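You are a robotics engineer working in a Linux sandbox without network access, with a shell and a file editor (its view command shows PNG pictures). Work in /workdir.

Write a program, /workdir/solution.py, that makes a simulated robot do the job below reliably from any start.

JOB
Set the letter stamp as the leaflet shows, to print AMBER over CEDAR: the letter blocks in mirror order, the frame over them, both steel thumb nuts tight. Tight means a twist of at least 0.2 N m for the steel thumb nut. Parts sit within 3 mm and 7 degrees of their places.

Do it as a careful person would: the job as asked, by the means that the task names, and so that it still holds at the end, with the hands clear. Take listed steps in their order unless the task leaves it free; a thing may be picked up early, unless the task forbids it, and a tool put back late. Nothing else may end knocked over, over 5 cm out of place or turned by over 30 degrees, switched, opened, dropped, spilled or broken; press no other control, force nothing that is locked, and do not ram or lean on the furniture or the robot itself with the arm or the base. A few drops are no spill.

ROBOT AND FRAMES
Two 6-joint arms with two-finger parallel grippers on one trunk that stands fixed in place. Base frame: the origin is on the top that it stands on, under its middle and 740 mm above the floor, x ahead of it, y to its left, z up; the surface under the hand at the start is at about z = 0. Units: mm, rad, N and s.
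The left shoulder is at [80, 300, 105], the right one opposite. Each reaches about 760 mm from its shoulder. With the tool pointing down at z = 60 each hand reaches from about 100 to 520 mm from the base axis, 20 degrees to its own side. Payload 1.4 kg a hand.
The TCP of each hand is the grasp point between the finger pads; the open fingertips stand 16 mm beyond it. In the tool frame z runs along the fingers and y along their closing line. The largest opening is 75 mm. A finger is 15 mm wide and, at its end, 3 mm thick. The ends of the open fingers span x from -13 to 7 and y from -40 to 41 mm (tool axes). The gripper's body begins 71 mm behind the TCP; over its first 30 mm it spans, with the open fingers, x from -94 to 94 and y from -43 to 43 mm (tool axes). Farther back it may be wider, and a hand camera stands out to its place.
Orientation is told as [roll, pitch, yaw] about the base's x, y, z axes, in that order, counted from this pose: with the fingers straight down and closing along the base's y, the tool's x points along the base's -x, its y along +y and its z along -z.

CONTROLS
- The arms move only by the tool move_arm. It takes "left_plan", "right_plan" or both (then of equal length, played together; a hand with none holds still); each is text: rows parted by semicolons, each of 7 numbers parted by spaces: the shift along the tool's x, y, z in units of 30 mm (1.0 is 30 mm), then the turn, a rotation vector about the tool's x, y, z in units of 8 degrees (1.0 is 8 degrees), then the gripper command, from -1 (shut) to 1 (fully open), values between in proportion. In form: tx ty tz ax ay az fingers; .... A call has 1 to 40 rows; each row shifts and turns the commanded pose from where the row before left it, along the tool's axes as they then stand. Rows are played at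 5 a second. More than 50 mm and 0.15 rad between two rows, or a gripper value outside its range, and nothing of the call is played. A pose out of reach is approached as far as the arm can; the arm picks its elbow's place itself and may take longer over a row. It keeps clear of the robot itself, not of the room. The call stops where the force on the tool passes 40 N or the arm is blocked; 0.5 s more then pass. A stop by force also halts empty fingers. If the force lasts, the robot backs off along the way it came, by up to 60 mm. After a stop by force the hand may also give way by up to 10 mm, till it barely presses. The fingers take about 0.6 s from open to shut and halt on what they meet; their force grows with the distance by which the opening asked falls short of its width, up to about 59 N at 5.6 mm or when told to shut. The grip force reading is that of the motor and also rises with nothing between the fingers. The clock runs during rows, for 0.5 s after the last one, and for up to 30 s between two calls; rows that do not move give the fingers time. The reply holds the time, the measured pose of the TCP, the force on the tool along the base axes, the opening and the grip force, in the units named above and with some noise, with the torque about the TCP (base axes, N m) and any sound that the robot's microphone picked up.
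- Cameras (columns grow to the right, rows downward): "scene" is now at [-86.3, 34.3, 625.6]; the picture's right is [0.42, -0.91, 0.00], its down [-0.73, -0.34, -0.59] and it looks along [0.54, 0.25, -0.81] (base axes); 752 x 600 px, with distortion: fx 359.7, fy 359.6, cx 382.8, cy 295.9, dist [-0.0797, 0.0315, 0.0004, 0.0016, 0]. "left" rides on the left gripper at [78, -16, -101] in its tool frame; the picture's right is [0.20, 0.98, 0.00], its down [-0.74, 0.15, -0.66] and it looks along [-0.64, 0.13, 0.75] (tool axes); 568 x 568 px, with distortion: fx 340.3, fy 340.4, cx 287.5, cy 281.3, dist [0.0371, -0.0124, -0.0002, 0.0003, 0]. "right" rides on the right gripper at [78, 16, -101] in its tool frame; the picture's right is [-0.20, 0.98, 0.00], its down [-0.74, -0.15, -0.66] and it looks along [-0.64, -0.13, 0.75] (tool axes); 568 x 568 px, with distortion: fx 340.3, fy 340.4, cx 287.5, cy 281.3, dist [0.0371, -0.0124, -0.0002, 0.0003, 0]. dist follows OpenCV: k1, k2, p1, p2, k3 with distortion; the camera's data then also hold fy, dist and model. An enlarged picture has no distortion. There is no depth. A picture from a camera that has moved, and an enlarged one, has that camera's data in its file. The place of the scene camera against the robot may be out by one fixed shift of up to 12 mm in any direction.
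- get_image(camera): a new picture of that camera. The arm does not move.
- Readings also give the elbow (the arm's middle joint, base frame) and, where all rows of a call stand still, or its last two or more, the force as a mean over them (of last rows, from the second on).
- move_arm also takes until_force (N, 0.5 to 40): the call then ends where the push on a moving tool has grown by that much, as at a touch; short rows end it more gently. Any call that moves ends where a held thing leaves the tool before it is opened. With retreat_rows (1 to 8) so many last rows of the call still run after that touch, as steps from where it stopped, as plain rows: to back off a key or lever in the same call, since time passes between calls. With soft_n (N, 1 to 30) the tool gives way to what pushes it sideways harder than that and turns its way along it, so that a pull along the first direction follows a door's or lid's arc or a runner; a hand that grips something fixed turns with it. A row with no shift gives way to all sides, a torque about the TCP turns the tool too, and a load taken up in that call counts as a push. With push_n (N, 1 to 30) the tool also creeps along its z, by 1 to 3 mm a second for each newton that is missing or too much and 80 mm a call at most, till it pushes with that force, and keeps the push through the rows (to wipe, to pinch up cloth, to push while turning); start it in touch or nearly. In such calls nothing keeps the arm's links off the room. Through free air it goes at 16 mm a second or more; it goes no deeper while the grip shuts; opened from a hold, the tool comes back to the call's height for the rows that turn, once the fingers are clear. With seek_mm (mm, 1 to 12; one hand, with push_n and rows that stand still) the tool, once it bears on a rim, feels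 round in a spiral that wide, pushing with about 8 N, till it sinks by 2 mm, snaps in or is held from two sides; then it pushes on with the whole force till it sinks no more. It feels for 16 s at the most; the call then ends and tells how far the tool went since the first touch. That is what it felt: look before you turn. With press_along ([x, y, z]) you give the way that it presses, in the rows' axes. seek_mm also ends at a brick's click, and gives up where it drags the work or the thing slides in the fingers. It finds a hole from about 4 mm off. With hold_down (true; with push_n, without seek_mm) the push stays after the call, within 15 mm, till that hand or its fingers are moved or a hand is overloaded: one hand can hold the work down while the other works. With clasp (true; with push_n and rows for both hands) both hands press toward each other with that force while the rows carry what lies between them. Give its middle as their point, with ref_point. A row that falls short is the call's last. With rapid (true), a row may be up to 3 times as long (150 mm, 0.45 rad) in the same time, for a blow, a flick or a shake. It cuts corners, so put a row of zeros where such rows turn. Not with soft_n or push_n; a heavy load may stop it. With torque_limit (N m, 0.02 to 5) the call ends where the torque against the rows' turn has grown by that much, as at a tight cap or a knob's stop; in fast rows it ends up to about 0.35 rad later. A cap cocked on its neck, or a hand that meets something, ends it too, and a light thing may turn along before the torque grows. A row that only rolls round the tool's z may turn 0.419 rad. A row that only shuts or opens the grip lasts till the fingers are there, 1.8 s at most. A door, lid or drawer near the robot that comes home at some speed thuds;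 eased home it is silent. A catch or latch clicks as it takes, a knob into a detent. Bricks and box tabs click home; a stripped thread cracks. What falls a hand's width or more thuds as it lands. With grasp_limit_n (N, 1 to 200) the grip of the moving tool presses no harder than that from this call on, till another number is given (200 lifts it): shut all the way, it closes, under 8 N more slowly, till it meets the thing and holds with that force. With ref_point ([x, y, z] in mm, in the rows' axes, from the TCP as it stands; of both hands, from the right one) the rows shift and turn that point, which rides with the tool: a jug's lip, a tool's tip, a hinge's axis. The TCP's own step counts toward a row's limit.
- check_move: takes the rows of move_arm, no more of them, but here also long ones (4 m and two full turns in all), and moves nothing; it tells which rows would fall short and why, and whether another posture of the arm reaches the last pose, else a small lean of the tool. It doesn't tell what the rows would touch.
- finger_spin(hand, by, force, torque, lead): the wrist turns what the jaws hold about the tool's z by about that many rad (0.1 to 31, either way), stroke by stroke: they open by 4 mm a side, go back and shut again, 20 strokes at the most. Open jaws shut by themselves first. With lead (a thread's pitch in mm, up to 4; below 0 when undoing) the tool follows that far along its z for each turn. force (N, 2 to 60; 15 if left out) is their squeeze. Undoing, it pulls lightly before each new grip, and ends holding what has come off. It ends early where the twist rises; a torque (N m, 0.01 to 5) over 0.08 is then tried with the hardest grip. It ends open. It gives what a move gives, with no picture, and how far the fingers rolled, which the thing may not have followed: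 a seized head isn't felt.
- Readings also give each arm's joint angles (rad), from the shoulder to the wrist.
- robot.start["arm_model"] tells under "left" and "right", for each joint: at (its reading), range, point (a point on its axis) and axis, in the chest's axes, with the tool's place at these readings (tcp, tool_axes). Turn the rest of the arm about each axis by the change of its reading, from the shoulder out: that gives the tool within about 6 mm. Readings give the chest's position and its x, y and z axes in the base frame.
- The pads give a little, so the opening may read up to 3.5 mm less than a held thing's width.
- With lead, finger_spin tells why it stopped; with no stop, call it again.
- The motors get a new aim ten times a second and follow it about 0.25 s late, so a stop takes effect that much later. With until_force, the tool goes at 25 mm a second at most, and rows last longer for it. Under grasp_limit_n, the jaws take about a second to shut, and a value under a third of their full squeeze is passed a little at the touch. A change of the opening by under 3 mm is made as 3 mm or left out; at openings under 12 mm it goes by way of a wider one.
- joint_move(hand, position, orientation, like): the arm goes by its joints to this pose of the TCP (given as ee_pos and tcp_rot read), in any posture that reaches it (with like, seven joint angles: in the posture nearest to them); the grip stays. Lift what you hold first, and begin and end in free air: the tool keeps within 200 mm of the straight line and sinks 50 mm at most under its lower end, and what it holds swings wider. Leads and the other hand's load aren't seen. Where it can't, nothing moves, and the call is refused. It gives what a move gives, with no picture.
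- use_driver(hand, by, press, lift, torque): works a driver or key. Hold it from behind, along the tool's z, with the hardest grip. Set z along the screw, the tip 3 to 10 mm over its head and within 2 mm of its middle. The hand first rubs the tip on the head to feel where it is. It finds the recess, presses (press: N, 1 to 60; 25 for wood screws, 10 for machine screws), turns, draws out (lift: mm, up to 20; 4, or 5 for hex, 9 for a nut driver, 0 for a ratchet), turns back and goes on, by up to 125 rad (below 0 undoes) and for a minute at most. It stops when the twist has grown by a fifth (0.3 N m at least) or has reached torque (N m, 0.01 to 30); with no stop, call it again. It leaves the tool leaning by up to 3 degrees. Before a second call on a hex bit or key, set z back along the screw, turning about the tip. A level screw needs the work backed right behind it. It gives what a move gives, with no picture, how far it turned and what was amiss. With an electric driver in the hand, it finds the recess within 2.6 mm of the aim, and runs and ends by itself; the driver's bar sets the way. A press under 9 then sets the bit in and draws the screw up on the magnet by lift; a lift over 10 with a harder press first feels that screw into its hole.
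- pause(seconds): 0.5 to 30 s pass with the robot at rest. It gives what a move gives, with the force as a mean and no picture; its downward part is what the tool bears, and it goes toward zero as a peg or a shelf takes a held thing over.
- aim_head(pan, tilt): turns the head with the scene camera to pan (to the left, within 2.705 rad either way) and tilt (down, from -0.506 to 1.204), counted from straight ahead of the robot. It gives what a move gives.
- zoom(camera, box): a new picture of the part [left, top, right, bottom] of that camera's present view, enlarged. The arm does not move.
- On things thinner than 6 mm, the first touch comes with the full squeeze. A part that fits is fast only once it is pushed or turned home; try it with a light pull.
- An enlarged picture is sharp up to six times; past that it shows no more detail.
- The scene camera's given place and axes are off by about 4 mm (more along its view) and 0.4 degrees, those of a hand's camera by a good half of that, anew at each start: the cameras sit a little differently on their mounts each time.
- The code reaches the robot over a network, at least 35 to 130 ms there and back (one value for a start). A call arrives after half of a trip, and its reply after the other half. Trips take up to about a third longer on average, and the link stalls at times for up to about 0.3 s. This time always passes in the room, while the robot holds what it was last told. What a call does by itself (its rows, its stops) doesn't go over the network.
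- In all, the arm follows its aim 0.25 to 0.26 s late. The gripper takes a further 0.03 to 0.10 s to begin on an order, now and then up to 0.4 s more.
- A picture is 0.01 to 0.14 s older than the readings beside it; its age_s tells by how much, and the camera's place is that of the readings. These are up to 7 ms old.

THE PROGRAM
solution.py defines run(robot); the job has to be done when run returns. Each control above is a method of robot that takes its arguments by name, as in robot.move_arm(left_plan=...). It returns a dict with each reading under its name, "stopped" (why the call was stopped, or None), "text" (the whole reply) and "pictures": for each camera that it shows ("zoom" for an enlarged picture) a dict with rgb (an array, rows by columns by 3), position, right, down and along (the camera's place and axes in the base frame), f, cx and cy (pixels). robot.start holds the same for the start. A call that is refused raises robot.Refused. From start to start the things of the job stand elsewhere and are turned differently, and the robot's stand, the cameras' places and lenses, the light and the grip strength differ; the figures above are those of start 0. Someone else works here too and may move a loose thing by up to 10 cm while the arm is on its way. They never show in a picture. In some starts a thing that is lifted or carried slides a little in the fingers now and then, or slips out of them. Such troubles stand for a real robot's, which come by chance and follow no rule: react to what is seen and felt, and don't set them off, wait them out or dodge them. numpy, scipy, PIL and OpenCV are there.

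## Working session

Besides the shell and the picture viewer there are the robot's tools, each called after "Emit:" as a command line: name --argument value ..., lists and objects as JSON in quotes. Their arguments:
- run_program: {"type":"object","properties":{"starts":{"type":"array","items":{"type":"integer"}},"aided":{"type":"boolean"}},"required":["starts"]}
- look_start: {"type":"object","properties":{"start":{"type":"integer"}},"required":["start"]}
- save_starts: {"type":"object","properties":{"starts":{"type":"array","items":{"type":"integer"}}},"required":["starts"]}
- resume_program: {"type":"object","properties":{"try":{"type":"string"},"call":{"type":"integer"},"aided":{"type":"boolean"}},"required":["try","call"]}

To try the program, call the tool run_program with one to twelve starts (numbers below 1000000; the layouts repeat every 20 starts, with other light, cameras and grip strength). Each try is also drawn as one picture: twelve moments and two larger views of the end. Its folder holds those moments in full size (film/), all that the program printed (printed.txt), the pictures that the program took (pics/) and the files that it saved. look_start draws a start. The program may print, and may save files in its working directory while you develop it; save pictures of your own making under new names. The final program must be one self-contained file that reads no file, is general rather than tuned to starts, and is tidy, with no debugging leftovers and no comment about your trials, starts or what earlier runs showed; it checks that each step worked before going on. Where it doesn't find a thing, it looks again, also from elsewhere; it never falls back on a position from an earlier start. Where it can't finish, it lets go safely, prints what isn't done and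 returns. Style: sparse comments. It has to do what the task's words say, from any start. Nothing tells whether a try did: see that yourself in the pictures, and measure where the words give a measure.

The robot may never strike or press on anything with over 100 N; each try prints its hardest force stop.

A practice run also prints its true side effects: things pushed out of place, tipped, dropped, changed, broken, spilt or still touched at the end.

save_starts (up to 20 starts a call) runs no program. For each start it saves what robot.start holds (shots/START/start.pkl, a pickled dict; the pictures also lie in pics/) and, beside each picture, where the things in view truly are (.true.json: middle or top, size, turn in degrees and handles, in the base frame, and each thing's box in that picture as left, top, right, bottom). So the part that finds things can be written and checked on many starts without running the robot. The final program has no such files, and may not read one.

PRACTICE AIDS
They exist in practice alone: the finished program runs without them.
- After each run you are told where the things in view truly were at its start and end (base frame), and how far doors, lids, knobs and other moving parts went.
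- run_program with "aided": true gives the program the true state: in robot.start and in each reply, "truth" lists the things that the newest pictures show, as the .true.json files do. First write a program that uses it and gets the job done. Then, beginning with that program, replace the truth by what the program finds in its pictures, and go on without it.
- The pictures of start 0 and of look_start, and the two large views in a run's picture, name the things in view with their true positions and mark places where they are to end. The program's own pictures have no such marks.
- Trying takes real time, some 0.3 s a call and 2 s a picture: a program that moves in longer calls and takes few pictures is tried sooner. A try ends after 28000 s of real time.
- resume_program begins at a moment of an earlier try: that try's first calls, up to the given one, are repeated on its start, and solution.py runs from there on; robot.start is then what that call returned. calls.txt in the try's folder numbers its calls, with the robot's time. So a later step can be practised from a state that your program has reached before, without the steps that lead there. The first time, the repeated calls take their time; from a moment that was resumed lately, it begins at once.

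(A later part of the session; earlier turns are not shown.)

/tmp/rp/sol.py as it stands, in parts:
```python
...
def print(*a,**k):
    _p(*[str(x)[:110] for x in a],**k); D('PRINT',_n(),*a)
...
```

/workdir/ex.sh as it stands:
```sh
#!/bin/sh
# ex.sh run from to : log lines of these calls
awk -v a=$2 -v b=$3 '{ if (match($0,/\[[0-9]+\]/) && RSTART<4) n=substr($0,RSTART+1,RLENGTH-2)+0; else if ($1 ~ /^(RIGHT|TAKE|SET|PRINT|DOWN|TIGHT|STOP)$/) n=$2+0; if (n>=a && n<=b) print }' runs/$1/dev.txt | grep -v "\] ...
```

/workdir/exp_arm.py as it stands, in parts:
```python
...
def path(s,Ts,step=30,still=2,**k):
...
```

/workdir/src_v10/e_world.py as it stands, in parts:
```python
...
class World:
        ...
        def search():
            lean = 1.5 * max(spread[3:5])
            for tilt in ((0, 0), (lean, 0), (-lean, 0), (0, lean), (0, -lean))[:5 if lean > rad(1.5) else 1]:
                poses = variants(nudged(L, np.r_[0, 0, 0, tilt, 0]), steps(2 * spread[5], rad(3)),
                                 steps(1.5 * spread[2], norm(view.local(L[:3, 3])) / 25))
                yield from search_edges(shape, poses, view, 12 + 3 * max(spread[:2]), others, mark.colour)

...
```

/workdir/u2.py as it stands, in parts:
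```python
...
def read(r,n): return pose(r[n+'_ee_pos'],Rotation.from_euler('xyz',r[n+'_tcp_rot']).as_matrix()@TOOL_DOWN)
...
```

```bash
cd /workdir && cat src/f_plan.py; sed -n 1,142p src/a_geom.py; ls; ls -d runs/* 2>/dev/null | tail -15
```

```text
# ---------------------------------------------------------------- grips and routes

CLEAR = 52.
LEANS = (0, -7, 7, -14, 14, -21, 21)


class Grip:
    """A way to hold a part: the tool's pose in the part's axes, with the fingertips at a height."""

    def __init__(self, width, height, yaw, lean, offset=.8, depth=0.):
        self.width, self.opening, self.lean, self.cost = width, min(75., width + 12), lean, (lean / 12) ** 2
        self.T = hand_down(0, 0, height, rad(yaw)) @ pose(R=turn((0, rad(lean), 0))) @ pose((offset, 0, depth - TIP))


def letter_grips(yaws=(0, 90, 180, 270), neighbours=()):
    """The fingers have to pass the letter's neighbours on the sides given."""
    profile = np.concatenate([np.linspace((7.3, 0, TIP), (7.9, 0, -14), 30),
                              np.linspace((-5.7, 0, TIP), (-26.5, 0, -14), 30)])
    grips = []
    for yaw, lean, offset in itertools.product(yaws, LEANS, (1.2, 3.5, -1.2) if neighbours else (1.2,)):
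        grip = Grip(13 if yaw % 180 else 15, LETTER_TOP - 10.3 + abs(lean) / 14, yaw, lean, offset)
        grip.cost += abs(offset - 1.2) / 8
        P = apply(grip.T, profile)
        for side in neighbours:
            reach = (side * P[P[:, 2] < LETTER_TOP - 3.3, 0]).max()
            grip.cost += 2 * max(0., reach - (PITCH - 8.2)) ** 2 + 2 * (side * grip.T[0, 0] > 0)
        grips.append(grip)
    return grips


def frame_grips(room):
    """The fingertips reach below the frame as far as there is room under it."""
    return [Grip(2 * FRAME_HALF[1], 6.5 * abs(math.sin(rad(lean))) - min(4.5, room - .8), yaw, lean)
            for yaw in (0, 180) for lean in range(-24, 25, 4)]


def fallen_grips(name):
    """Grips from all round, each with the tilt from which the part still drops onto its foot."""
    for lean, depth in itertools.product(range(-180, 180, 5), (5.5, 3.5, 1.5)):
        steep = abs(lean) <= 70
        if kind(name) == 'nut':
            ways = [(25.4, 0., yaw, 24) for yaw in range(0, 360, 20)]
        else:
            ways = ([(15, 3.5 + depth / 4, yaw, 18) if steep else (20, -5., yaw, 18) for yaw in (0, 180)]
                    + [(13, 2. * steep, yaw, 28) for yaw in (90, 270)])
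        for width, height, yaw, tilt in ways:
            grip = Grip(width, height, yaw, lean, 0., depth)
            grip.cost = (5.5 - depth) / (1 if kind(name) == 'nut' else 3)
            yield grip, tilt
        for end in (-1, 1) if kind(name) == 'letter' and lean % 15 == 0 else ():
            # Held by its ends, a letter can only be laid on its side.
            grip = Grip(GLYPH_TOP, 0, 0, lean, 0., depth)
            grip.T, grip.lean, grip.cost = pose(R=turn((end * math.pi / 2, 0, 0))) @ grip.T, 90, 3 - depth / 3
            yield grip, 1


BAR_GRIPS = [Grip(2 * FRAME_BAR, .8 + 6.5 * abs(math.sin(rad(lean))), yaw, lean) for yaw in (0, 180) for lean in LEANS]
NUT_GRIPS = [Grip(25.4, NUT_BOSS + 1.5, yaw, lean) for yaw in range(0, 360, 30) for lean in LEANS]


class Leg:
    """One carry: which hand takes the part how, and where to."""

    def __init__(self, cost=math.inf, hand=None, grip=None, goal=None, last=True):
        self.cost, self.hand, self.grip, self.goal, self.last = cost, hand, grip, goal, last


class Planner:
    def __init__(self, world):
        self.world, self.setbacks = world, []

    def strain(self, hand, T, rise=26., obstacles=None):
        """The cost of working at T: high near the joints' limits, near other things and where it went wrong before."""
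        if hand.chain.solve(T)[1] < -.1:
            return math.inf
        M = hand.command(T)
        margin = min(hand.chain.solve(shifted(M, z * UP))[1] for z in (-3, rise))
        if margin < .045:
            return math.inf
        again = sum(math.exp(-norm(gap(U, T) / (25, 25, 99, .2, .2, .2)) ** 2) for U in self.setbacks)
        room = self.world.clearance(T, obstacles)
        return (max(0., .2 - margin) / .08) ** 2 + (max(0., 20 - room) / 7) ** 2 + 3 * again

    @staticmethod
    def crowding(T, grip, others):
        """The cost of the fingers' coming near other parts as they close at T."""
        P = np.concatenate([(FINGER + (0, width / 2, 0)) * (1, side, 1)
                            for width in (grip.width, grip.opening) for side in (-1, 1)])
        short = max(0., 2.5 - others.distance(apply(T, P)))
        return short * min(3 * short, 8.)

    def leg(self, part, start, goals, grips, busy, limit=math.inf):
        best, others = Leg(limit), self.world.around(part)
        for hand, grip in itertools.product(self.world.hands, sorted(grips, key=lambda g: g.cost)):
            cost = grip.cost + 3. * (busy not in (None, hand))
            cost += self.strain(hand, start @ grip.T) if cost < best.cost else 0
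            cost += self.crowding(start @ grip.T, grip, others) if cost < best.cost else 0
            for goal in goals:
                total = cost + .3 * norm(gap(goal, start)[3:])
                total += self.strain(hand, goal @ grip.T) if total < best.cost else 0
                if total < best.cost:
                    best = Leg(total, hand, grip, goal)
        return best

    def route(self, part, goals, grips, any_grips, busy):
        """The next leg towards one of the goals; it may be to a stop where the part is gripped anew."""
        best = self.leg(part, part.T, goals, grips, busy)
        for angle in (-90, 90, -120, 120, -60, 60, -150, 150) if best.cost > 10 and part.name in LETTERS else ():
            stop = part.T @ flat(0, 0, 0, rad(angle))
            first = self.leg(part, part.T, [stop], any_grips, busy, best.cost - 9)
            if first.hand:
                second = self.leg(part, stop, goals, grips, first.hand, best.cost - 9 - first.cost)
                if second.hand:
                    best = Leg(first.cost + 9 + second.cost, first.hand, first.grip, stop, False)
        return best

    def free_places(self, part, obstacles):
        """Level places with nothing near, best first, and what speaks against each."""
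        world, places = self.world, []
        for x, y in itertools.product(range(130, 500, 30), range(-300, 301, 30)):
            p = np.array([x, y, world.ground((x, y, 0))])
            ring = p + [(r * math.cos(a), r * math.sin(a), 4) for r in (0, 14, 28) for a in np.arange(12) * math.pi / 6]
            if (p[2] < RIM and obstacles.distance(ring) > 3 and world.before_leaflet(p) > 50
                    and world.off_clutter(p[None]) > 45):
                places.append(((max(0., world.nearest(p).outside(p)) / 40) ** 2 + norm(p - part.T[:3, 3]) / 150, p))
        return sorted(places, key=lambda place: place[0])[:30]

    def pick_ups(self, part, obstacles, busy):
        """For each hand the best ways to pick up a fallen part and let it go upright, on its side or on its head:
        their cost, the grip, the hand's lean as it lets go, and the quarter turns that are then left."""
        best = collections.defaultdict(lambda: (80,))
        for grip, tilt in fallen_grips(part.name):
            T = part.T @ grip.T
            if T[2, 2] > -.78 or T[2, 0] < -.37:
                continue
            crowding = self.crowding(T, grip, obstacles) + grip.cost + 12 * (1 + T[2, 2]) + 20 * min(0., T[2, 0]) ** 2
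            for hand in self.world.hands:
                strain = None
                for left, lean in itertools.product((0, -1, 1, 2), (0, -14, 14, -28, -38, -44)):
                    askew = abs(wrap(grip.lean - 90 * left - lean, 360)) / (20 if left else tilt)
                    cost = crowding + 4 * askew ** 2 + (lean / 30) ** 2 + 3. * (busy is not hand) + 25 * abs(left)
                    if askew <= 1 and cost < best[hand, left, lean][0]:
                        strain = self.strain(hand, T, 22, obstacles) if strain is None else strain
                        if cost + strain < best[hand, left, lean][0]:
                            best[hand, left, lean] = cost + strain, hand, grip, lean, left
        return sorted((way for way in best.values() if way[1:]), key=lambda way: way[0])

    def righting(self, part, busy):
        """The leg that stands a fallen part up in a free place, or lays it where that can be done next."""
        best, obstacles = Leg(), self.world.obstacles(part)
        places = self.free_places(part, obstacles)
        for first, hand, grip, lean, left in self.pick_ups(part, obstacles, busy)[:8]:
            for (second, place), yaw in itertools.product(places, np.radians(range(0, 360, 30))):
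                goal = hand_down(*place, yaw) @ pose(R=turn((0, rad(lean), 0)) @ grip.T[:3, :3].T)
                goal[2, 3] += place[2] - apply(goal, part.shape.edges)[..., 2].min()
                cost = first + second
                cost += self.strain(hand, goal @ grip.T, 22, obstacles) if cost < best.cost else 0
                cost += self.crowding(goal @ grip.T, grip, obstacles) if cost < best.cost else 0
                if left and cost < best.cost:
                    again = pose(place) @ Grip(0, 6, deg(yaw) + 180 * (left > 0), 30).T
                    cost += min(self.strain(other, again, 22, obstacles) for other in self.world.hands)
                if cost < best.cost:
                    best = Leg(cost, hand, grip, goal, not left)
        return best

    def stroke(self, nut, busy):
        """The hand that can turn a nut best, and the yaws between which it can."""
        for limit in (4, 8, 16):
            ways = []
            for hand in self.world.hands:
                run = []
                for yaw in hand.polar(nut)[0] + np.radians(np.arange(-105, 106, 5)):
                    easy = self.strain(hand, flat(*nut[:3, 3], yaw) @ NUT_GRIPS[0].T, 14) < limit
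                    run = run + [yaw] if easy else []
                    if run and yaw - run[0] > .9:
                        ways.append((min(yaw - run[0], 3.) + .5 * (hand is busy), hand, yaw, max(run[0], yaw - 3.3)))
            if ways:
                return max(ways, key=lambda way: way[0])[1:]
        raise Trouble('no hand has room to turn the nut')
"""Sets a letter stamp to print AMBER over CEDAR: letter blocks, locking frame, two thumb nuts."""
import cmath
import collections
import itertools
import math

import cv2
import numpy as np
from scipy.spatial.transform import Rotation

rad, deg = math.radians, math.degrees
UP = np.array([0., 0., 1.])
TOOL_DOWN = np.diag([-1., 1., -1.])


# ---------------------------------------------------------------- poses

def pose(p=(0, 0, 0), R=None):
    T = np.eye(4)
    T[:3, 3] = p
    if R is not None:
        T[:3, :3] = R
    return T


def turn(v):
    return cv2.Rodrigues(np.asarray(v, float))[0]


def turn_vector(R):
    return Rotation.from_matrix(R[:3, :3]).as_rotvec()


def flat(x, y, z, yaw):
    return pose((x, y, z), turn((0, 0, yaw)))


def hand_down(x, y, z, yaw):
    return pose((x, y, z), turn((0, 0, yaw)) @ TOOL_DOWN)


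def inv(T):
    return pose(-T[:3, :3].T @ T[:3, 3], T[:3, :3].T)


def apply(T, P):
    return np.asarray(P, float) @ T[:3, :3].T + T[:3, 3]


def shifted(T, d):
    return pose(T[:3, 3] + d, T[:3, :3])


def nudged(T, d):
    """T shifted by d[:3] and turned about its own origin by d[3:], in the outer axes."""
    return pose(T[:3, 3] + d[:3], turn(d[3:]) @ T[:3, :3])


def gap(A, B):
    """The nudge that takes B to A."""
    return np.r_[A[:3, 3] - B[:3, 3], turn_vector(A[:3, :3] @ B[:3, :3].T)]


def yaw_of(T):
    return math.atan2(T[1, 0], T[0, 0])


def hand_yaw(T):
    return math.atan2(-T[0, 1], T[1, 1])


def wrap(a, period=2 * math.pi):
    return (a + period / 2) % period - period / 2


def norm(v):
    return float(np.linalg.norm(v))


def steps(half, step):
    n = int(half / step + .5)
    return np.arange(-n, n + 1) * step


class Chain:
    """Kinematics of one arm."""

    def __init__(self, model, chest):
        self.used = [i for i, a in enumerate(model['axis']) if norm(a) > .5]
        self.zero = np.array(model['at'])[self.used]
        self.range = np.array(model['range'])[self.used]
        self.point = apply(chest, np.array(model['point'])[self.used])
        self.axis = np.array(model['axis'])[self.used] @ chest[:3, :3].T
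        self.axis /= np.linalg.norm(self.axis, axis=1, keepdims=True)
        axes = Rotation.from_matrix(np.array(model['tool_axes']).T).as_matrix()
        self.tool = chest @ pose(model['tcp'], axes)
        self.across = np.cross(self.axis[5], self.axis[4])
        wrist = self.point[5] + self.axis[5] * ((self.point[4] - self.point[5]) @ self.axis[5])
        self.wrist = apply(inv(self.tool), wrist)

    def forward(self, q):
        """The tool's pose and its Jacobian."""
        T, points, axes = np.eye(4), [], []
        for angle, p, a in zip(q - self.zero, self.point, self.axis):
            points.append(apply(T, p))
            axes.append(T[:3, :3] @ a)
            R = turn(a * angle)
            T = T @ pose(p - R @ p, R)
        T = T @ self.tool
        axes = np.array(axes)
        return T, np.vstack([np.cross(axes, T[:3, 3] - np.array(points)).T, axes.T])

    def solve(self, T):
        """Joint angles for a pose, elbow up, and how far the tightest joint is from its limit (below 0: too far)."""
        pitch_axis, yaw_axis, roll_axis = self.axis[[1, 4, 5]]
        ahead = np.array([pitch_axis[1], -pitch_axis[0], 0])
        wrist = apply(T, self.wrist) - self.point[0]
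        bearing = wrap(math.atan2(wrist[1], wrist[0]) - math.atan2(ahead[1], ahead[0]))
        R = turn(-bearing * UP) @ T[:3, :3] @ self.tool[:3, :3].T
        yaw = math.asin(np.clip(pitch_axis @ roll_axis, -1, 1)) - math.asin(np.clip(pitch_axis @ R @ roll_axis, -1, 1))
        yawed = turn(yaw_axis * yaw)

        def planar(v):
            return complex(v @ ahead, -v[2])

        pitch = cmath.phase(planar(R @ roll_axis) / planar(yawed @ roll_axis))
        roll = (turn(pitch_axis * pitch) @ yawed).T @ R @ yaw_axis
        roll = math.atan2(roll @ self.across, roll @ yaw_axis)
        upper, fore = planar(self.point[2] - self.point[1]), planar(self.point[3] - self.point[2])
        reach = (complex(math.hypot(wrist[0], wrist[1]), -wrist[2]) - planar(self.point[1] - self.point[0])
                 - planar(apply(self.tool, self.wrist) - self.point[3]) * cmath.exp(1j * pitch))
        bend = (abs(reach) ** 2 - abs(upper) ** 2 - abs(fore) ** 2) / (2 * abs(upper) * abs(fore))
        elbow = math.acos(np.clip(bend, -1, 1)) - cmath.phase(fore / upper)
        shoulder = cmath.phase(reach / (upper + fore * cmath.exp(1j * elbow)))
        q = self.zero + (bearing * self.axis[0, 2], shoulder, elbow, pitch - shoulder - elbow, yaw, roll)
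        return q, float(min(np.minimum(q - self.range[:, 0], self.range[:, 1] - q).min(), 3 * (.97 - abs(bend))))

    def nearest(self, T):
        """T, or a pose near it if a joint would pass its limit."""
        q = self.solve(T)[0]
        within = np.clip(q, self.range[:, 0] + .012, self.range[:, 1] - .012)
        return nudged(T, self.forward(q)[1] @ (within - q)) if 0 < norm(within - q) < .2 else T
base0.py
bench.py
build.sh
dev.py
dev.txt
devlog.py
dimfit.py
ed.py
ex.sh
exp_arm.py
lg.sh
mont.py
multi.py
pics
py
rc.sh
replay.py
runs
shots
show.py
sm.sh
solution.py
src
src_old
src_v10
src_v2
src_v3
src_v4
src_v5
src_v6
src_v7
src_v8
src_v9
start0
summ.py
t1.py
t2.py
t3.py
t4.py
t5.py
t6.py
t7.py
t8.py
t9.py
u1.py
u10.py
u11.py
u12.py
u13.py
u14.py
u15.py
u2.py
u3.py
u4.py
u5.py
u6.py
u7.py
u8.py
u9.py
v1.py
v2.py
v3.py
w1.py
w10.py
w11.py
w12.py
w13.py
w14.py
w15.py
w16.py
w17.py
w18.py
w19.py
w2.py
w3.py
w4.py
w5.py
w6.py
w7.py
w8.py
w9.py
x1.py
x10.py
x2.py
x21.py
x3.py
x4.py
x5.py
x6.py
x7.py
x8.py
x9.py
x_done.py
y1.py
y2.py
y3.py
runs/049_start60
runs/049_start61
runs/050_start61
runs/051_start62
runs/051_start63
runs/051_start64
runs/051_start65
runs/051_start66
runs/051_start67
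runs/051_start68
runs/051_start69
runs/051_start70
runs/051_start71
runs/051_start74
runs/051_start76
```

```bash
cd /workdir && for s in 62 63 64 68; do echo "=== $s"; n=$(grep -m1 "^TAKE.*frame" runs/051_start$s/dev.txt | awk '{print $2}'); ./ex.sh 051_start$s $n $((n+48)) 125 | grep -v gather; done
```

```text
=== 62
 [384] sight right tray [-0.31, -2.55, -0.93, -0.36, 0.04, -0.09]), 0.93, 229) 0.1
TAKE 384 frame right lean 20
 [386] sight right tray [-0.35, 0.76, 0.33, -0.19, -0.55, 0. ]), 0.92, 108) 0.1
 [386] find frame [-0.16 0.15 -0.1 0. 0. 0.02] 0.1
 [388] sight right tray [-0.74, 1.02, 0.06, -0.16, -0.63, -0.02]), 0.94, 102) 0.1
 [388] find frame [0.1 -0.5 -0.03 -0. -0. 0.08] 0.1
 [388] settled [0.28 0.08 0.95 0.09 -0.07 0.11]
 [390] grip 58.0 True
 [391] sight right tray [0.05, 0.12, -0.65, -0.08, -0.12, -0.03]), 0.92, 90) 0.1
 [391] in_hand frame standing [0.27 -0.05 0.46 -0.29 -0.11 0.31] 0.92 317
 [394] sight right holder [0.27, 3.3 , -0.07, 0.56, 0.73, 0.28]), 0.88, 66) 0.2
 [395] sight right holder [-0. , 0.24, -0.18, 0.13, 0.11, 0.08]), 0.87, 67) 0.2
 [395] in_hand frame [-0.17 -0.08 0.55 -0.31 -0.19 0.05] 0.95 313
 [397] sight right holder [-0.86, 0.15, 1.84, 0.26, 0.18, 0.21]), 0.93, 74) 0.1
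 [397] in_hand frame [-0.19 -0.1 0.6 -0.47 -0.22 0.09] 0.97 313
 [399] sight right holder [1.01, 2.23, -2.81, 0.75, -0.19, 0.37]), 0.81, 92) 0.4
 [399] in_hand frame [-0.2 -0.08 0.61 -0.56 -0.24 0.11] 0.97 315
 [401] sight right holder [-1.16, -1.56, 2.67, -0.48, -0.02, -0.24]), 0.9, 80) 0.2
 [401] in_hand frame [-0.19 -0.06 0.61 -0.62 -0.22 0.1 ] 0.95 314
 [403] sight right holder [0.16, 0.18, 0.38, 0.06, -0. , -0.05]), 0.84, 78) 0.4
 [403] in_hand frame [-0.18 -0.05 0.6 -0.67 -0.21 0.12] 0.97 314
 [403] settled [0.33 -0.24 2.02 -0.03 -0.38 -0.03]
 try 404 [-0.2, -1.4, 15.7]
 [405] sight right holder [1.1 , 1.9 , -5.49, 0.13, 0.08, 0.15]), 0.7, 69) 0.4
 [405] in_hand frame [-0.15 -0.05 0.52 -0.7 0.71 0.12] 0.98 311
 [407] sight right holder [1.21, 4.37, -2.03, 0.31, -0.58, 0.23]), 0.75, 85) 0.4
 [407] in_hand frame [-0.12 -0.04 0.44 -0.69 0.7 0.1 ] 0.95 311
 [409] sight right holder [-2.74, -5.04, 5.82, -0.17, 0.56, -0.06]), 0.92, 86) 0.2
 [409] in_hand frame [-0.13 -0.08 0.43 -0.7 1.09 0.11] 0.98 310
 [411] sight right holder [1.46, 2.83, -0.64, 0.73, 0.1 , 0.01]), 0.81, 82) 0.4
 [411] in_hand frame [-0.11 -0.06 0.44 -0.68 1.08 0.11] 0.97 310
 [413] sight right holder [0.92, 4.48, -4.95, 0.57, -0.1 , 0.26]), 0.79, 89) 0.4
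 [413] in_hand frame [-0.11 -0.03 0.37 -0.68 1.12 0.1 ] 0.97 310
 [415] sight right holder [1.56, 3.39, -3.51, -0.07, 1.75, -0.21]), 0.73, 95) 0.4
 [415] in_hand frame [-0.09 -0.06 0.31 -0.68 2.26 0.09] 0.97 307
 [417] sight right holder [0.23, 6.6 , -5.82, 0.74, 0.14, 0.74]), 0.67, 79) 0.3
 [417] in_hand frame [0. -0.03 0.12 -0.61 3.6 0.12] 0.96 304
 [419] sight right holder [-1.27, 2.81, -2.72, -0.21, -0.93, 0.05]), 0.71, 76) 0.4
 [419] in_hand frame [-0.07 -0.1 -0.17 -0.56 5.17 0.07] 0.96 297
 [419] settled [-1.95 -0.07 -7.39 0.09 -0.87 0.29]
PRINT 419 Looking again: something is in the way of the frame
 [427] sight head tray [-1.5 , 1.17, -0.29, -0.03, -0.04, 0.01]), 0.99, 212) 0.2
 [428] sight head holder [-4.27, -13.77, -0.35, 0.05, 0.31, -0.7 ]), 0.78, 517) 1.4
 [428] orient True 93.70279328062128
 survey R(252.1,60.7,12.0,94) E(250.8,75.9,12.0,93) B(250.0,91.6,12.0,94) M(249.1,107.4,12.0,93) A(247.7,123.3,12.0,94) R(286
DOWN 430 frame slid 1.1
 [432] sight right tray [0.06, -1.09, -1.22, -0.15, -1.05, 0.1 ]), 0.91, 98) 0.1
 [432] in_hand frame [0.02 -0.1 -0.22 -0.48 4.51 0.06] 0.97 299
=== 63
 [338] sight left tray [0.43, 2.12, 0.74, -0. , -0.03, -0.07]), 0.85, 230) 0.3
TAKE 338 frame left lean 4
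 [340] sight left tray [-0.19, 0.12, 0.42, 0.23, 0.01, -0.25]), 0.93, 86) 0.1
 [340] find frame [-0.55 -0.26 -0.06 0. 0. 0.21] 0.1
 [342] sight left tray [0.15, 0.1 , -0.08, 0.09, -0.02, -0.06]), 0.91, 92) 0.1
 [342] find frame [-0.02 0.13 -0.01 -0. 0. 0.06] 0.1
 [342] settled [-0.1 0.62 -0.36 0.23 -0.3 0.13]
 [344] grip 58.2 True
 [345] sight left tray [-0.79, -0.34, -0.11, 0.36, -0.12, -0.14]), 0.95, 64) 0.1
 [345] in_hand frame standing [-1.87 0.27 0.17 -0.03 -0.03 -0.17] 0.96 255
 [348] sight left holder [-0.08, -2.06, 1.29, 0.39, -0.48, -0.06]), 0.82, 103) 0.4
 [349] sight left holder [0.08, 0.09, 0.25, 0.11, 0.29, -0.04]), 0.82, 99) 0.4
 [349] in_hand frame [-0.08 0.07 0.48 -0.05 -0.03 -0.06] 0.87 252
 [351] sight left holder [0.01, -1.28, -1.41, -0.08, 0.57, 0.08]), 0.77, 88) 0.4
 [351] in_hand frame [-0.07 0.03 0.53 -0.15 -0.07 -0.02] 0.88 253
 [353] sight left holder [1.38, -2.39, -1.45, -0.19, 0.39, 0.32]), 0.78, 102) 0.4
 [353] in_hand frame [-0.08 0.08 0.62 -0.22 -0.18 0.01] 0.91 254
 [355] sight left holder [2.66, -1.29, -5.23, 0.41, 0.03, -0.17]), 0.77, 89) 0.5
 [355] in_hand frame [-0.08 0.01 0.53 -0.3 -0.17 0.03] 0.89 254
 [357] sight left holder [-2.22, -0.5 , 1.52, 0.32, -0.41, 0.08]), 0.7, 114) 0.4
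 [357] in_hand frame [-0.11 0.08 0.61 -0.35 -0.36 0.03] 0.88 254
 [359] sight left holder [-0.37, 0.98, 2.58, -0.26, 1.13, 0.01]), 0.77, 102) 0.4
 [359] in_hand frame [-0.11 0.05 0.55 -0.41 -0.44 0.05] 0.9 253
 [359] settled [0.49 1.1 0.85 0.19 1.07 0.14]
 try 360 [1.4, -4.7, 29.7]
 [361] sight left holder [0.46, -2.01, -2.55, -0.35, 0.54, -0.01]), 0.76, 101) 0.4
 [361] in_hand frame [-0.09 0.04 0.46 -0.47 -0.07 0.08] 0.9 253
 [363] sight left holder [1.18, 0.82, -0.5 , 0.32, -0.55, -0.48]), 0.72, 87) 0.5
 [363] in_hand frame [-0.13 0.08 0.62 -0.55 -1.2 0.09] 0.9 248
 [365] sight left holder [-0.83, -3.45, -3.6 , -0.29, 0.03, 0.46]), 0.81, 118) 0.5
 [365] in_hand frame [-0.19 0.01 0.54 -0.62 -1.66 0.02] 0.88 249
 [367] sight left holder [3.62, -0.68, -2.76, 0.06, 0.16, -0.07]), 0.75, 76) 0.5
 [367] in_hand frame [-0.17 0.07 0.58 -0.71 -1.71 0.1 ] 0.9 248
 [369] sight left holder [-0.07, -0.3 , -1.82, -0.39, 0.17, 0.51]), 0.67, 102) 0.4
 [369] in_hand frame [-0.23 0.08 0.54 -0.73 -1.88 0.05] 0.9 248
 [371] sight left holder [0.37, 0.01, -2.19, -0.21, -0.22, 0.1 ]), 0.69, 100) 0.3
 [371] in_hand frame [-0.22 0.09 0.49 -0.76 -1.64 0.05] 0.9 248
 [373] sight left holder [0.49, -0.26, -3.29, -0.07, -0.21, 0.13]), 0.67, 104) 0.6
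 [373] in_hand frame [-0.19 0.1 0.33 -0.82 -1.19 0.09] 0.92 248
 STOP 374 stopped in row 13 (left hand): the force on the tool passed its limit at 42 N 
PRINT 374 Looking again: the left hand stopped: stopped in row 13 (left hand): the force on the tool passed its limit at 42 N
 [381] sight head tray [1.47, 2.12, 0.74, 0.08, -0.22, -0. ]), 0.94, 210) 0.2
 [382] sight head holder [0.08, 1.86, -0.12, 0.08, 0.24, -0.14]), 0.82, 595) 1.3
 [382] seat 10 frame False [-0.11 0.07 7.87 -0.6 -0.09 -0.24] 0.61 378 
 survey R(152.3,11.1,12.0,115) E(145.3,25.3,12.0,115) B(138.1,42.7,12.0,115) M(132.4,53.4,12.0,115) A(125.7,68.1,12.0,115) R(
DOWN 384 frame slid 0.6
 [386] sight left tray [-1.91, -0.35, -2.11, -0.48, 1.15, 0.08]), 0.9, 69) 0.1
 [386] in_hand frame [-0.14 0.06 -0.37 -0.88 -0.42 -0.01] 0.99 246
=== 64
 [346] sight right tray [-0.35, -0.7 , 0.32, -0.05, -0.29, -0.35]), 0.97, 228) 0.2
TAKE 346 frame right lean 12
 [348] sight right tray [0.34, 0.89, 1. , 0.15, 0.09, 0.07]), 0.94, 105) 0.1
 [348] find frame [-0.32 -0.17 0.12 0. 0. 0.1 ] 0.1
 [348] settled [-0.68 -1.14 1.22 0.87 0.3 0.89]
 [350] grip 58.3 True
 [351] sight right tray [-0.24, 0.33, -0.13, 0. , 0.03, -0.01]), 0.94, 80) 0.1
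 [351] in_hand frame standing [-0.91 -0.4 -1.02 0.06 -0.22 -0.24] 0.96 303
 [354] sight right holder [1.63, 0.85, 0.52, -0.03, -0.1 , -0.29]), 0.91, 84) 0.1
 [355] sight right holder [0.06, -0.05, 0.1 , -0.07, -0.02, -0.05]), 0.92, 84) 0.1
 [355] in_hand frame [0.01 0.08 -0.67 0.04 -0.04 0.09] 0.98 300
 [357] sight right holder [-0. , 1.66, -1.39, -0.18, -0.01, -0.2 ]), 0.86, 77) 0.2
 [357] in_hand frame [0.04 0.11 -0.79 0.06 0. 0.1 ] 0.98 300
 [359] sight right holder [-0.24, -0.52, 0.51, -0.06, -0. , -0.04]), 0.87, 86) 0.2
 [359] in_hand frame [0.05 0.11 -0.82 0.06 0.03 0.1 ] 0.99 299
 [361] sight right holder [-0.37, -0.28, 0.29, -0.36, 0.13, 0.05]), 0.88, 87) 0.3
 [361] in_hand frame [0.05 0.12 -0.82 0.06 0.03 0.1 ] 0.98 299
 [361] settled [-0.59 -0.4 0.38 -0.09 -0.01 -0.14]
 try 362 [0.2, -1.8, 24.7]
 [363] sight right holder [-2.13, -0.4 , -2.57, 0.01, 0.3 , 0.03]), 0.86, 72) 0.2
 [363] in_hand frame [0.02 0.12 -0.87 0.06 -0.2 0.1 ] 0.98 299
 [365] sight right holder [2.51, -0.03, 2.54, -0.12, -0.06, 0.05]), 0.88, 62) 0.2
 [365] in_hand frame [0.02 0.13 -0.84 0.08 -0.27 0.1 ] 0.98 299
 [367] sight right holder [-0.22, 0.27, -1.33, -0.28, -0.03, 0.16]), 0.82, 53) 0.6
 [367] in_hand frame [0.02 0.12 -0.83 0.08 -0.29 0.1 ] 0.98 299
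 [369] sight right holder [0.18, -0.1 , 0.26, -0.09, 0.05, -0.1 ]), 0.92, 92) 0.1
 [369] in_hand frame [0.03 0.12 -0.83 0.08 -0.28 0.11] 0.98 299
 [369] settled [-0.02 -0.64 -0.08 -0.32 0.17 -0.02]
 try 370 [-1.3, -0.4, 25.3]
 [371] sight right holder [-2.02, 0.17, -2.06, 0.05, 0.03, -0. ]), 0.82, 74) 0.4
 [371] in_hand frame [0.01 0.13 -0.87 0.08 -0.42 0.12] 0.98 297
 [373] sight right holder [2.23, 2.34, -1.24, 0.09, -0.04, -0.08]), 0.8, 79) 0.4
 [373] in_hand frame [0. 0.13 -0.87 0.08 -0.51 0.11] 0.98 298
 [375] sight right holder [-0.55, 3.14, -4.07, 0.55, -0.3 , 0.14]), 0.77, 93) 0.3
 [375] in_hand frame [-0.02 0.11 -0.82 0.08 -1.18 0.13] 0.97 285
 [377] sight right holder [-0.13, 2.43, -4.68, -0.53, 0.32, -0.19]), 0.82, 76) 0.4
 [377] in_hand frame [-0.05 0.11 -0.82 0.07 -1.4 0.13] 0.98 281
 [379] sight right holder [1.92, -0.15, -1.35, 0.15, -0.19, -0.17]), 0.77, 60) 0.3
 [379] in_hand frame [-0.1 0.11 -0.92 0.07 -1.69 0.18] 0.97 282
 [381] sight right holder [0.51, -0. , -1.83, -0.12, -0.21, -0.09]), 0.75, 59) 0.4
 [381] in_hand frame [-0.14 0.11 -1.09 0.06 -1.86 0.23] 0.97 281
 [383] sight right holder [0.52, 0.82, -1.63, -0.19, -0.09, 0.11]), 0.78, 58) 0.4
 [383] in_hand frame [-0.22 0.13 -1.47 0.03 -1.39 0.37] 0.96 281
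 STOP 384 stopped in row 13 (right hand): the force on the tool passed its limit at 42 N 
PRINT 384 Looking again: the right hand stopped: stopped in row 13 (right hand): the force on the tool passed its limit at 42
 [391] sight head tray [-2.04, -3.84, 1.28, 0.12, -0.61, -0.01]), 0.98, 212) 0.2
 [392] sight head holder [-1.83, -3.87, -0.9 , -0.08, 0.31, 0.07]), 0.88, 561) 0.8
 survey R(162.9,-54.9,12.0,126) E(152.7,-44.1,12.0,126) B(144.6,-29.5,12.0,126) M(135.5,-16.9,12.0,126) A(126.6,-4.1,12.0,126
DOWN 394 frame slid 1.7
=== 68
 [267] sight left tray [-0.58, 0.08, -0.02, -0.11, -0.28, 0.05]), 0.94, 245) 0.1
TAKE 267 frame left lean 4
 [269] sight left tray [0.75, 0.62, 1.12, 0.18, -0.14, -0.11]), 0.96, 77) 0.1
 [269] find frame [-0.95 -0.21 -0.13 -0. 0. 0.27] 0.1
 [271] sight left tray [0.4 , -0.05, -0.05, 0.05, -0.12, 0.03]), 0.96, 76) 0.1
 [271] find frame [-0.03 0.07 -0.05 0. 0. -0.03] 0.1
 [271] settled [-0.51 0.09 -1.08 0.23 -0.16 -0.25]
 [273] grip 58.2 True
 [274] sight left tray [-0.01, -0.14, 0.41, 0.08, -0.03, -0.1 ]), 0.99, 53) 0.1
 [274] in_hand frame standing [-0.26 0.05 0.58 0.04 -0.16 0.07] 0.98 237
 [277] sight left holder [-0.08, -0.1 , 0.07, 0.03, 0. , 0.03]), 0.95, 104) 0.1
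 [278] sight left holder [0. , 0.02, 0.01, 0.03, 0. , 0.01]), 0.94, 104) 0.1
 [278] in_hand frame [-0.09 0.09 0.68 -0.03 -0.35 0.07] 0.95 239
 [280] sight left holder [-0.37, -0.2 , 0.05, 0. , -0.03, -0.05]), 0.88, 105) 0.2
 [280] in_hand frame [-0.1 0.13 0.88 -0.08 -0.33 0.07] 0.93 239
 [282] sight left holder [0.84, -2.27, -1.17, 0.77, 0.49, 0.65]), 0.87, 98) 0.2
 [282] in_hand frame [-0.11 0.16 0.96 -0.13 -0.31 0.06] 0.97 239
 [284] sight left holder [-0.52, -2.3 , -2.03, 0.25, 0.8 , 0.03]), 0.86, 86) 0.2
 [284] in_hand frame [-0.11 0.13 0.91 -0.19 -0.39 0.07] 0.95 239
 [286] sight left holder [-0.61, -2.18, -0.36, -0.77, 0.64, 0.02]), 0.87, 95) 0.2
 [286] in_hand frame [-0.12 0.14 0.9 -0.24 -0.47 0.06] 0.97 239
 [288] sight left holder [-0.49, -1.99, -1.19, -1.31, 0.63, -0.03]), 0.85, 86) 0.2
 [288] in_hand frame [-0.13 0.12 0.86 -0.28 -0.49 0.05] 0.97 239
 [288] settled [0.04 -0.74 -0.79 -0.73 0.42 -0.26]
 try 289 [-0.5, -8.1, 35.2]
 [290] sight left holder [-2.08, 0.79, -3.86, -1.27, 0.4 , 0.04]), 0.84, 94) 0.5
 [290] in_hand frame [-0.17 0.16 0.69 -0.37 -1.11 0.04] 0.97 237
 [292] sight left holder [1.74, 0.97, 3.5 , 0.5 , 0.09, 0.28]), 0.82, 100) 0.4
 [292] in_hand frame [-0.18 0.2 0.68 -0.45 -1.19 0.04] 0.99 237
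 [294] sight left holder [0.26, -2.21, 1.14, -0.18, 0.02, -0.02]), 0.89, 93) 0.2
 [294] in_hand frame [-0.17 0.19 0.65 -0.54 -1.2 0.04] 0.98 237
 [296] sight left holder [-0.53, -1.28, -0.93, -0.34, 0.38, 0.06]), 0.89, 110) 0.2
 [296] in_hand frame [-0.17 0.19 0.66 -0.61 -1.19 0.03] 0.99 237
 [298] sight left holder [-0.46, -2.66, -3.09, -1.29, 0.81, 0.14]), 0.86, 86) 0.2
 [298] in_hand frame [-0.18 0.17 0.63 -0.69 -1.2 0.03] 0.97 237
 [298] settled [-0.02 -0.42 -2.57 -1.39 1.07 0.16]
 try 299 [-1.7, -6.4, 34.6]
 [300] sight left holder [-1.46, 0.05, 0.23, -0.35, -0.06, 0.1 ]), 0.79, 99) 0.4
 [300] in_hand frame [-0.22 0.23 0.03 -0.82 -0.71 0.03] 0.99 237
 [302] sight left holder [1.57, -0.05, 1.47, 0.08, 0.25, 0.14]), 0.85, 110) 0.2
 [302] in_hand frame [-0.19 0.25 -0.1 -0.9 -0.24 0.02] 0.98 237
 [304] sight left holder [0.14, -1.31, -0.07, -0.11, 0.1 , -0.03]), 0.86, 114) 0.2
 [304] in_hand frame [-0.17 0.24 -0.23 -0.98 0.43 0.01] 0.99 237
 [306] sight left holder [0.08, -2.26, -2.31, -0.52, 0.06, 0.55]), 0.85, 113) 0.4
 [306] in_hand frame [-0.14 0.26 -0.31 -1.05 0.97 0.01] 0.98 237
 [308] sight left holder [-0.71, -2.06, -2.49, -1.04, 0.54, -0.1 ]), 0.84, 98) 0.4
 [308] in_hand frame [-0.09 0.24 -0.43 -1.12 2.28 0.04] 0.98 238
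 [310] sight left holder [0.61, -2.96, -2.9 , -1.07, 0.01, 0.6 ]), 0.81, 99) 0.4
 [310] in_hand frame [0.03 0.22 -0.67 -1.15 4.14 0. ] 0.97 258
 [312] sight left holder [-0.67, 0.3 , -0.16, 0.08, 0.03, 0.26]), 0.75, 105) 0.4
 [312] in_hand frame [0.06 0.23 -0.98 -1.15 7.08 0.03] 0.96 263
 [314] sight left holder [-0.19, -6.62, -1.3 , 0.83, 0.45, 0.24]), 0.83, 94) 0.5
 [314] in_hand frame [0.12 0.25 -1.23 -1.12 9.45 0.07] 0.98 270
PRINT 315 Looking again: the left hand does not get to its place
```

```bash
cd /workdir && cat > /tmp/fs.py <<'E'
import re,glob,os,sys
for d in sorted(glob.glob('runs/0[3-9]*')):
    f=d+'/dev.txt'
    if not os.path.exists(f): continue
    t=open(f).read()
    m=re.search(r'^TAKE (\d+) frame (\w+) lean (\d+)',t,re.M)
    if not m: continue
    rest=t[m.start():]
    e=re.search(r'^SET \d+ frame',rest,re.M)
    seg=rest[:e.start()] if e else rest
    sup=[float(x) for x in re.findall(r'sight (?:left|right) holder .*\), ([\d.]+), \d+\)',seg)][:6]
    tries=re.findall(r'try \d+ \[.*, (.*)\]',seg)
    print(d[5:],m[2][0],m[3],'tries',' '.join(tries[:6]),'| sup',*sup,'| troubles',len(re.findall('^PRINT',seg,re.M)))
E
./py /tmp/fs.py | tail -70; sed -n 1,120p src/c_parts.py
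```

```text
034_start39 l 4 tries  | sup 0.94 0.96 0.92 0.92 0.93 0.94 | troubles 0
034_start40 l 0 tries  | sup 0.97 0.97 0.91 0.89 0.9 0.89 | troubles 0
034_start41 r 8 tries  | sup 0.88 0.87 0.86 0.93 0.95 0.9 | troubles 0
034_start42 r 20 tries  | sup 0.94 0.93 0.88 0.87 0.93 | troubles 0
038_start22 r 20 tries 1.3 | sup 0.88 0.9 0.91 0.88 0.91 0.84 | troubles 4
038_start35 l 0 tries -0.7 5.3 7.6 10.4 10.7 1.2 | sup 0.94 0.93 0.86 0.96 0.87 0.89 | troubles 5
039_start39 l 0 tries 0.7 | sup 0.82 0.89 0.93 0.93 0.92 0.91 | troubles 2
040_start43 l 4 tries -0.1 | sup 0.96 0.96 0.88 0.94 0.94 | troubles 0
040_start44 r 12 tries 24.8 0.2 | sup 0.87 0.88 0.9 0.79 0.76 0.87 | troubles 0
040_start45 l 4 tries -0.5 | sup 0.94 0.93 0.91 0.92 0.93 0.93 | troubles 0
040_start46 l 0 tries 0.0 | sup 0.92 0.92 0.8 0.93 0.88 | troubles 0
040_start47 l 4 tries -0.1 | sup 0.89 0.89 0.8 0.87 0.86 0.9 | troubles 0
040_start48 l 4 tries -0.7 | sup 0.98 0.98 0.95 0.92 0.92 0.93 | troubles 0
041_start25 l 0 tries 25.7 24.3 28.3 0.2 | sup 0.91 0.9 0.87 0.85 0.83 0.87 | troubles 3
041_start28 l 8 tries  | sup 0.87 0.88 0.87 0.85 0.88 0.88 | troubles 11
041_start36 l 4 tries  | sup 0.97 0.92 0.98 0.91 0.95 0.93 | troubles 14
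042_start36 l 0 tries -0.5 | sup 0.91 0.87 0.83 0.87 0.84 0.8 | troubles 0
043_start28 l 0 tries -0.4 | sup 0.92 0.93 0.8 0.84 0.79 0.83 | troubles 1
047_start49 l 4 tries 0.0 | sup 0.95 0.94 0.88 0.91 0.91 0.91 | troubles 0
047_start50 l 0 tries -1.1 | sup 0.95 0.95 0.89 0.89 0.89 | troubles 0
047_start51 r 8 tries 13.8 17.7 18.4 20.6 0.0 | sup 0.79 0.78 0.78 0.8 0.82 0.79 | troubles 0
047_start52 l 4 tries -0.4 | sup 0.97 0.96 0.9 0.89 0.97 0.94 | troubles 0
047_start53 r 16 tries 0.4 | sup 0.92 0.9 0.93 0.92 0.9 | troubles 0
047_start54 l 4 tries 0.1 | sup 0.9 0.89 0.89 0.94 0.93 | troubles 0
047_start55 l 0 tries 0.1 0.2 | sup 0.93 0.93 0.88 0.93 0.85 0.92 | troubles 1
047_start56 l 4 tries -0.5 | sup 0.88 0.88 0.84 0.77 0.81 0.8 | troubles 0
048_start57 r 0 tries -0.3 | sup 0.94 0.95 0.9 0.92 0.95 0.94 | troubles 0
048_start58 r 20 tries 0.1 | sup 0.89 0.9 0.92 0.87 0.86 | troubles 0
048_start59 l 4 tries 0.3 | sup 0.98 0.99 0.92 0.94 0.93 0.93 | troubles 0
048_start60 l 0 tries 0.6 | sup 0.88 0.86 0.83 0.96 0.89 | troubles 0
048_start72 l 4 tries -1.2 | sup 0.89 0.88 0.9 0.89 0.9 0.92 | troubles 0
048_start73 r 16 tries 0.1 | sup 0.95 0.94 0.92 0.92 0.91 0.91 | troubles 0
048_start75 l 4 tries 0.8 | sup 0.95 0.95 0.92 0.91 0.88 0.95 | troubles 0
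051_start62 r 20 tries 15.7 -0.8 | sup 0.88 0.87 0.93 0.81 0.9 0.84 | troubles 1
051_start63 l 4 tries 29.7 -0.2 | sup 0.82 0.82 0.77 0.78 0.77 0.7 | troubles 1
051_start64 r 12 tries 24.7 25.3 -1.2 | sup 0.91 0.92 0.86 0.87 0.88 0.86 | troubles 2
051_start65 l 4 tries 0.0 | sup 0.87 0.88 0.83 0.86 0.92 0.89 | troubles 0
051_start66 l 4 tries 0.1 | sup 0.93 0.92 0.89 0.92 0.96 0.92 | troubles 0
051_start67 l 4 tries -0.2 | sup 0.89 0.89 0.89 0.88 0.85 0.83 | troubles 0
051_start68 l 4 tries 35.2 34.6 0.2 | sup 0.95 0.94 0.88 0.87 0.86 0.87 | troubles 1
051_start69 l 4 tries -0.6 | sup 0.98 0.98 0.89 0.94 0.91 | troubles 0
051_start70 l 0 tries 0.6 | sup 0.87 0.87 0.91 0.87 0.9 0.87 | troubles 0
051_start71 r 12 tries 14.2 -0.6 | sup 0.91 0.88 0.93 0.84 0.9 0.93 | troubles 0
051_start74 l 4 tries 1.0 | sup 0.91 0.91 0.88 0.85 0.86 0.88 | troubles 0
051_start76 l 4 tries 1.0 | sup 0.93 0.94 0.87 0.88 0.88 0.9 | troubles 0


# ---------------------------------------------------------------- the parts (origins: middle of the underside)

ROWS = (('AMBER', 17.03), ('CEDAR', -17.03))
PITCH, RIM, POCKET_DEPTH, STUD_X, STUD_TOP = 15.63, 21., 9., 64., 40.
HOLDER_HALF, TRAY_HALF, TRAY_FLOOR, TRAY_PITCH = (82., 36.), (159.7, 88.75), 6.2, 42.
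RAILS, RAILS_AT = 18.2, (-60., 47.)
LETTER_TOP, GLYPH_TOP = 24.1, 26.4
FRAME_TOP, FRAME_HALF, FRAME_BAR = 5.5, (78.05, 29.65), 8.85
NUT_RADIUS, BOSS_RADIUS, NUT_BOSS, NUT_TOP, NUT_LEAD, NUT_SEAT = 12.2, 7.3, 4., 15.2, 6.5, 27.2
MIDDLE = {'letter': 13., 'nut': 9.6}
TIP = 14.8


# Outlines of the raised letters as they print, in tenths of a millimetre.
GLYPHS = {
    'A': '-13,62 -52,-62 -30,-62 -20,-30 20,-30 30,-62 52,-62 13,62 | 0,40 14,-10 -14,-10',
    'B': '-52,62 -52,-62 14,-62 39,-54 52,-30 47,-10 28,3 42,15 45,36 33,57 8,62'
         '| -26,42 10,42 20,35 20,21 8,13 -26,13 | -26,-7 14,-7 27,-17 27,-34 12,-42 -26,-42',
    'C': '3,62 -21,57 -40,43 -52,12 -50,-22 -37,-47 -18,-59 6,-62 30,-56 44,-44 52,-28 33,-19 21,-37 3,-42 '
         '-16,-35 -28,-13 -28,14 -17,35 2,42 21,37 31,23 50,28 41,48 25,59',
    'D': '-52,62 -52,-62 0,-62 28,-54 46,-34 52,0 46,34 28,54 0,62'
         '| -27,42 -2,42 18,33 28,12 28,-12 18,-33 -2,-42 -27,-42',
    'E': '48,62 -52,62 -52,-62 52,-62 52,-42 -25,-42 -25,-9 43,-9 43,11 -25,11 -25,42 48,42',
    'K': '-52,62 -52,-62 -29,-62 -29,-17 -15,-5 26,-62 52,-62 2,9 48,62 23,62 -29,6 -29,62',
    'L': '-52,62 -52,-62 52,-62 52,-42 -23,-42 -23,62',
    'M': '-52,62 -52,-62 -33,-62 -33,38 -7,-62 7,-62 33,38 33,-62 52,-62 52,62 24,62 0,-27 -24,62',
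    'P': '-52,62 -52,-62 -25,-62 -25,-18 12,-18 36,-12 50,7 51,33 37,55 10,62 | -25,42 8,42 22,35 25,22 21,9 8,2 -25,2',
    'R': '-52,62 -52,-62 -28,-62 -28,-15 -1,-15 26,-62 52,-62 22,-10 40,2 47,25 42,47 27,59 5,62'
         '| -28,42 6,42 19,37 23,24 19,11 6,5 -28,5',
    'T': '52,62 -52,62 -52,42 -13,42 -13,-62 13,-62 13,42 52,42',
}


class Letter(Shape):
    """A letter block: a foot, a narrower body and on it the black letter in mirror image."""

    FACE = np.array([(x, y, LETTER_TOP) for x in np.arange(-6, 6.1, .6) for y in np.arange(-6.9, 7, .6)])

    def __init__(self, outlines):
        half = [(9.9, .35), (9.95, 8.4), (7.4, 8.5), (7.4, LETTER_TOP - .2)]
        profile = half + [(-y, z) for y, z in half[::-1]]
        edges = [((-6.45, y, z), (6.45, y, z)) for y, z in profile]
        for x in (-6.45, 6.45):
            edges += loop([(x, y, z) for y, z in profile])
        boxes = [((-6.45, -9.9, .35), (6.45, 9.9, 8.4)), ((-6.45, -7.4, .35), (6.45, 7.4, LETTER_TOP - .2))]
        spots = grid((-6.5, 6.5), (0,), 12, -1) + grid((0,), (-10, 10), 4, -1) + grid((0,), (0,), GLYPH_TOP, -1)
        super().__init__(edges, boxes, spots=spots)
        self.top = GLYPH_TOP
        self.rough = Shape(edges, boxes + [((-5.2, -6.2, 9), (5.2, 6.2, GLYPH_TOP))], spots=spots)
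        rings = [np.array([p.split(',') for p in ring.split()], int) * (-1, 1) for ring in outlines.split('|')]
        self.mask = cv2.fillPoly(np.zeros((160, 160), np.uint8), [(ring + 80).astype(np.int32) for ring in rings], 1)
        self.core = cv2.erode(self.mask, np.ones((5, 5), np.uint8))
        self.walls = np.concatenate([loop(ring / 10) for ring in rings])

    def inked(self, P, eye, mask=None):
        """Whether the lines of sight through the points P cross the raised letter."""
        slope = (eye - P)[:, :2] / np.maximum(eye[2] - P[:, 2:], 1e-3)
        levels = np.linspace(LETTER_TOP, GLYPH_TOP, 5) - P[:, 2:]
        cells = np.clip(np.rint((P[:, None, :2] + slope[:, None] * levels[..., None]) * 10) + 80, 0, 159).astype(int)
        return (self.mask if mask is None else mask)[cells[..., 1], cells[..., 0]].any(1)

    def hides(self, P, eye):
        return super().hides(P, eye) | self.inked(P, eye, self.core)

    def outline(self, eye):
        along = self.walls[:, 1] - self.walls[:, 0]
        facing = ((eye[:2] - self.walls[:, 0]) * along[:, ::-1] * (-1, 1)).sum(1) > 0
        z = np.where(facing, LETTER_TOP, GLYPH_TOP)[:, None, None] * np.ones((2, 1))
        return np.concatenate([self.edges, np.concatenate([self.walls, z], 2)])

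    def likeness(self, view, T):
        """How well the top looks like this letter, up to 1."""
        P = self.FACE[view.shows(view.project(apply(T, self.FACE)), 4)]
        if len(P) < 100:
            return 0.
        uv = view.project(apply(T, P))
        if (view.sample(view.colour('brass'), uv) > 0).mean() > .5:
            return 0.
        grey = view.sample(view.grey, uv)
        light = np.clip(grey - np.percentile(grey, 20), 0, .45)
        return float(-standard(light) @ standard(self.inked(P, apply(inv(T), view.T[:3, 3])) * 1.))

    def front(self, view, T, others):
        """From -1 to 1: how plainly the red name of the letter shows on its back or, as it should, on its front."""
        P = np.array([(x, y, z) for x in np.linspace(-4, 4, 9) for y in (-7.5, 7.5) for z in np.linspace(12, 21, 7)])
        P = P[self.rough.visible(P, view, T, others)]
        red = view.sample(view.colour('red'), view.project(apply(T, P))) > 0
        return float(np.clip(-np.sign(P[red, 1]).sum() / 6, -1, 1))


def standard(values):
    values = values - values.mean()
    return values / (norm(values) + 1e-6)


def letter_guesses(view, middle, half, scale=1.5):
    """Where letters may stand round a point at the level of their tops, each with its likeliest names and poses."""
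    plan, n = view.plan(middle, half + 12, scale), int(12 * scale)
    X, Y = np.meshgrid(np.arange(-n, n + 1) / scale, np.arange(n, -n - 1, -1) / scale)
    kinds, scores, grey = [], [], plan.grey - plan.grey.mean()
    for yaw in np.radians(np.arange(0, 360, 15)):
        U = flat(*middle[:2], middle[2] - GLYPH_TOP, yaw)
        P, eye = np.stack([X, Y, 0 * X + GLYPH_TOP], -1).reshape(-1, 3) @ U[:3, :3], apply(inv(U), view.T[:3, 3])
        body = Shape(boxes=[((-6.2, -7.2, LETTER_TOP - 5), (6.2, 7.2, LETTER_TOP))]).hides(2 * P - eye, eye)
        area = body.reshape(X.shape).astype(np.float32)
        mean, square, free = (cv2.filter2D(a, -1, area / area.sum()) for a in (grey, grey ** 2, np.float32(plan.free)))
        weight = (free > .9) / np.sqrt((abs(square - mean ** 2) + .1 ** 2) * area.sum())
        for name, letter in LETTERS.items():
            kernel = area.copy()
            kernel[area > 0] = -standard(letter.inked(P[body], eye) * 1.)
            kinds.append((name, yaw))
            scores.append((cv2.filter2D(grey, -1, kernel) * weight).astype(np.float16))
    scores = np.array(scores)
    best, places = scores.max(0).astype(np.float32), []
    while best.max() > .5 and len(places) < 30:
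        v, u = np.unravel_index(best.argmax(), best.shape)
        cv2.circle(best, (int(u), int(v)), int(11 * scale), 0., -1)
        v, u = max(0, v - 2), max(0, u - 2)
```

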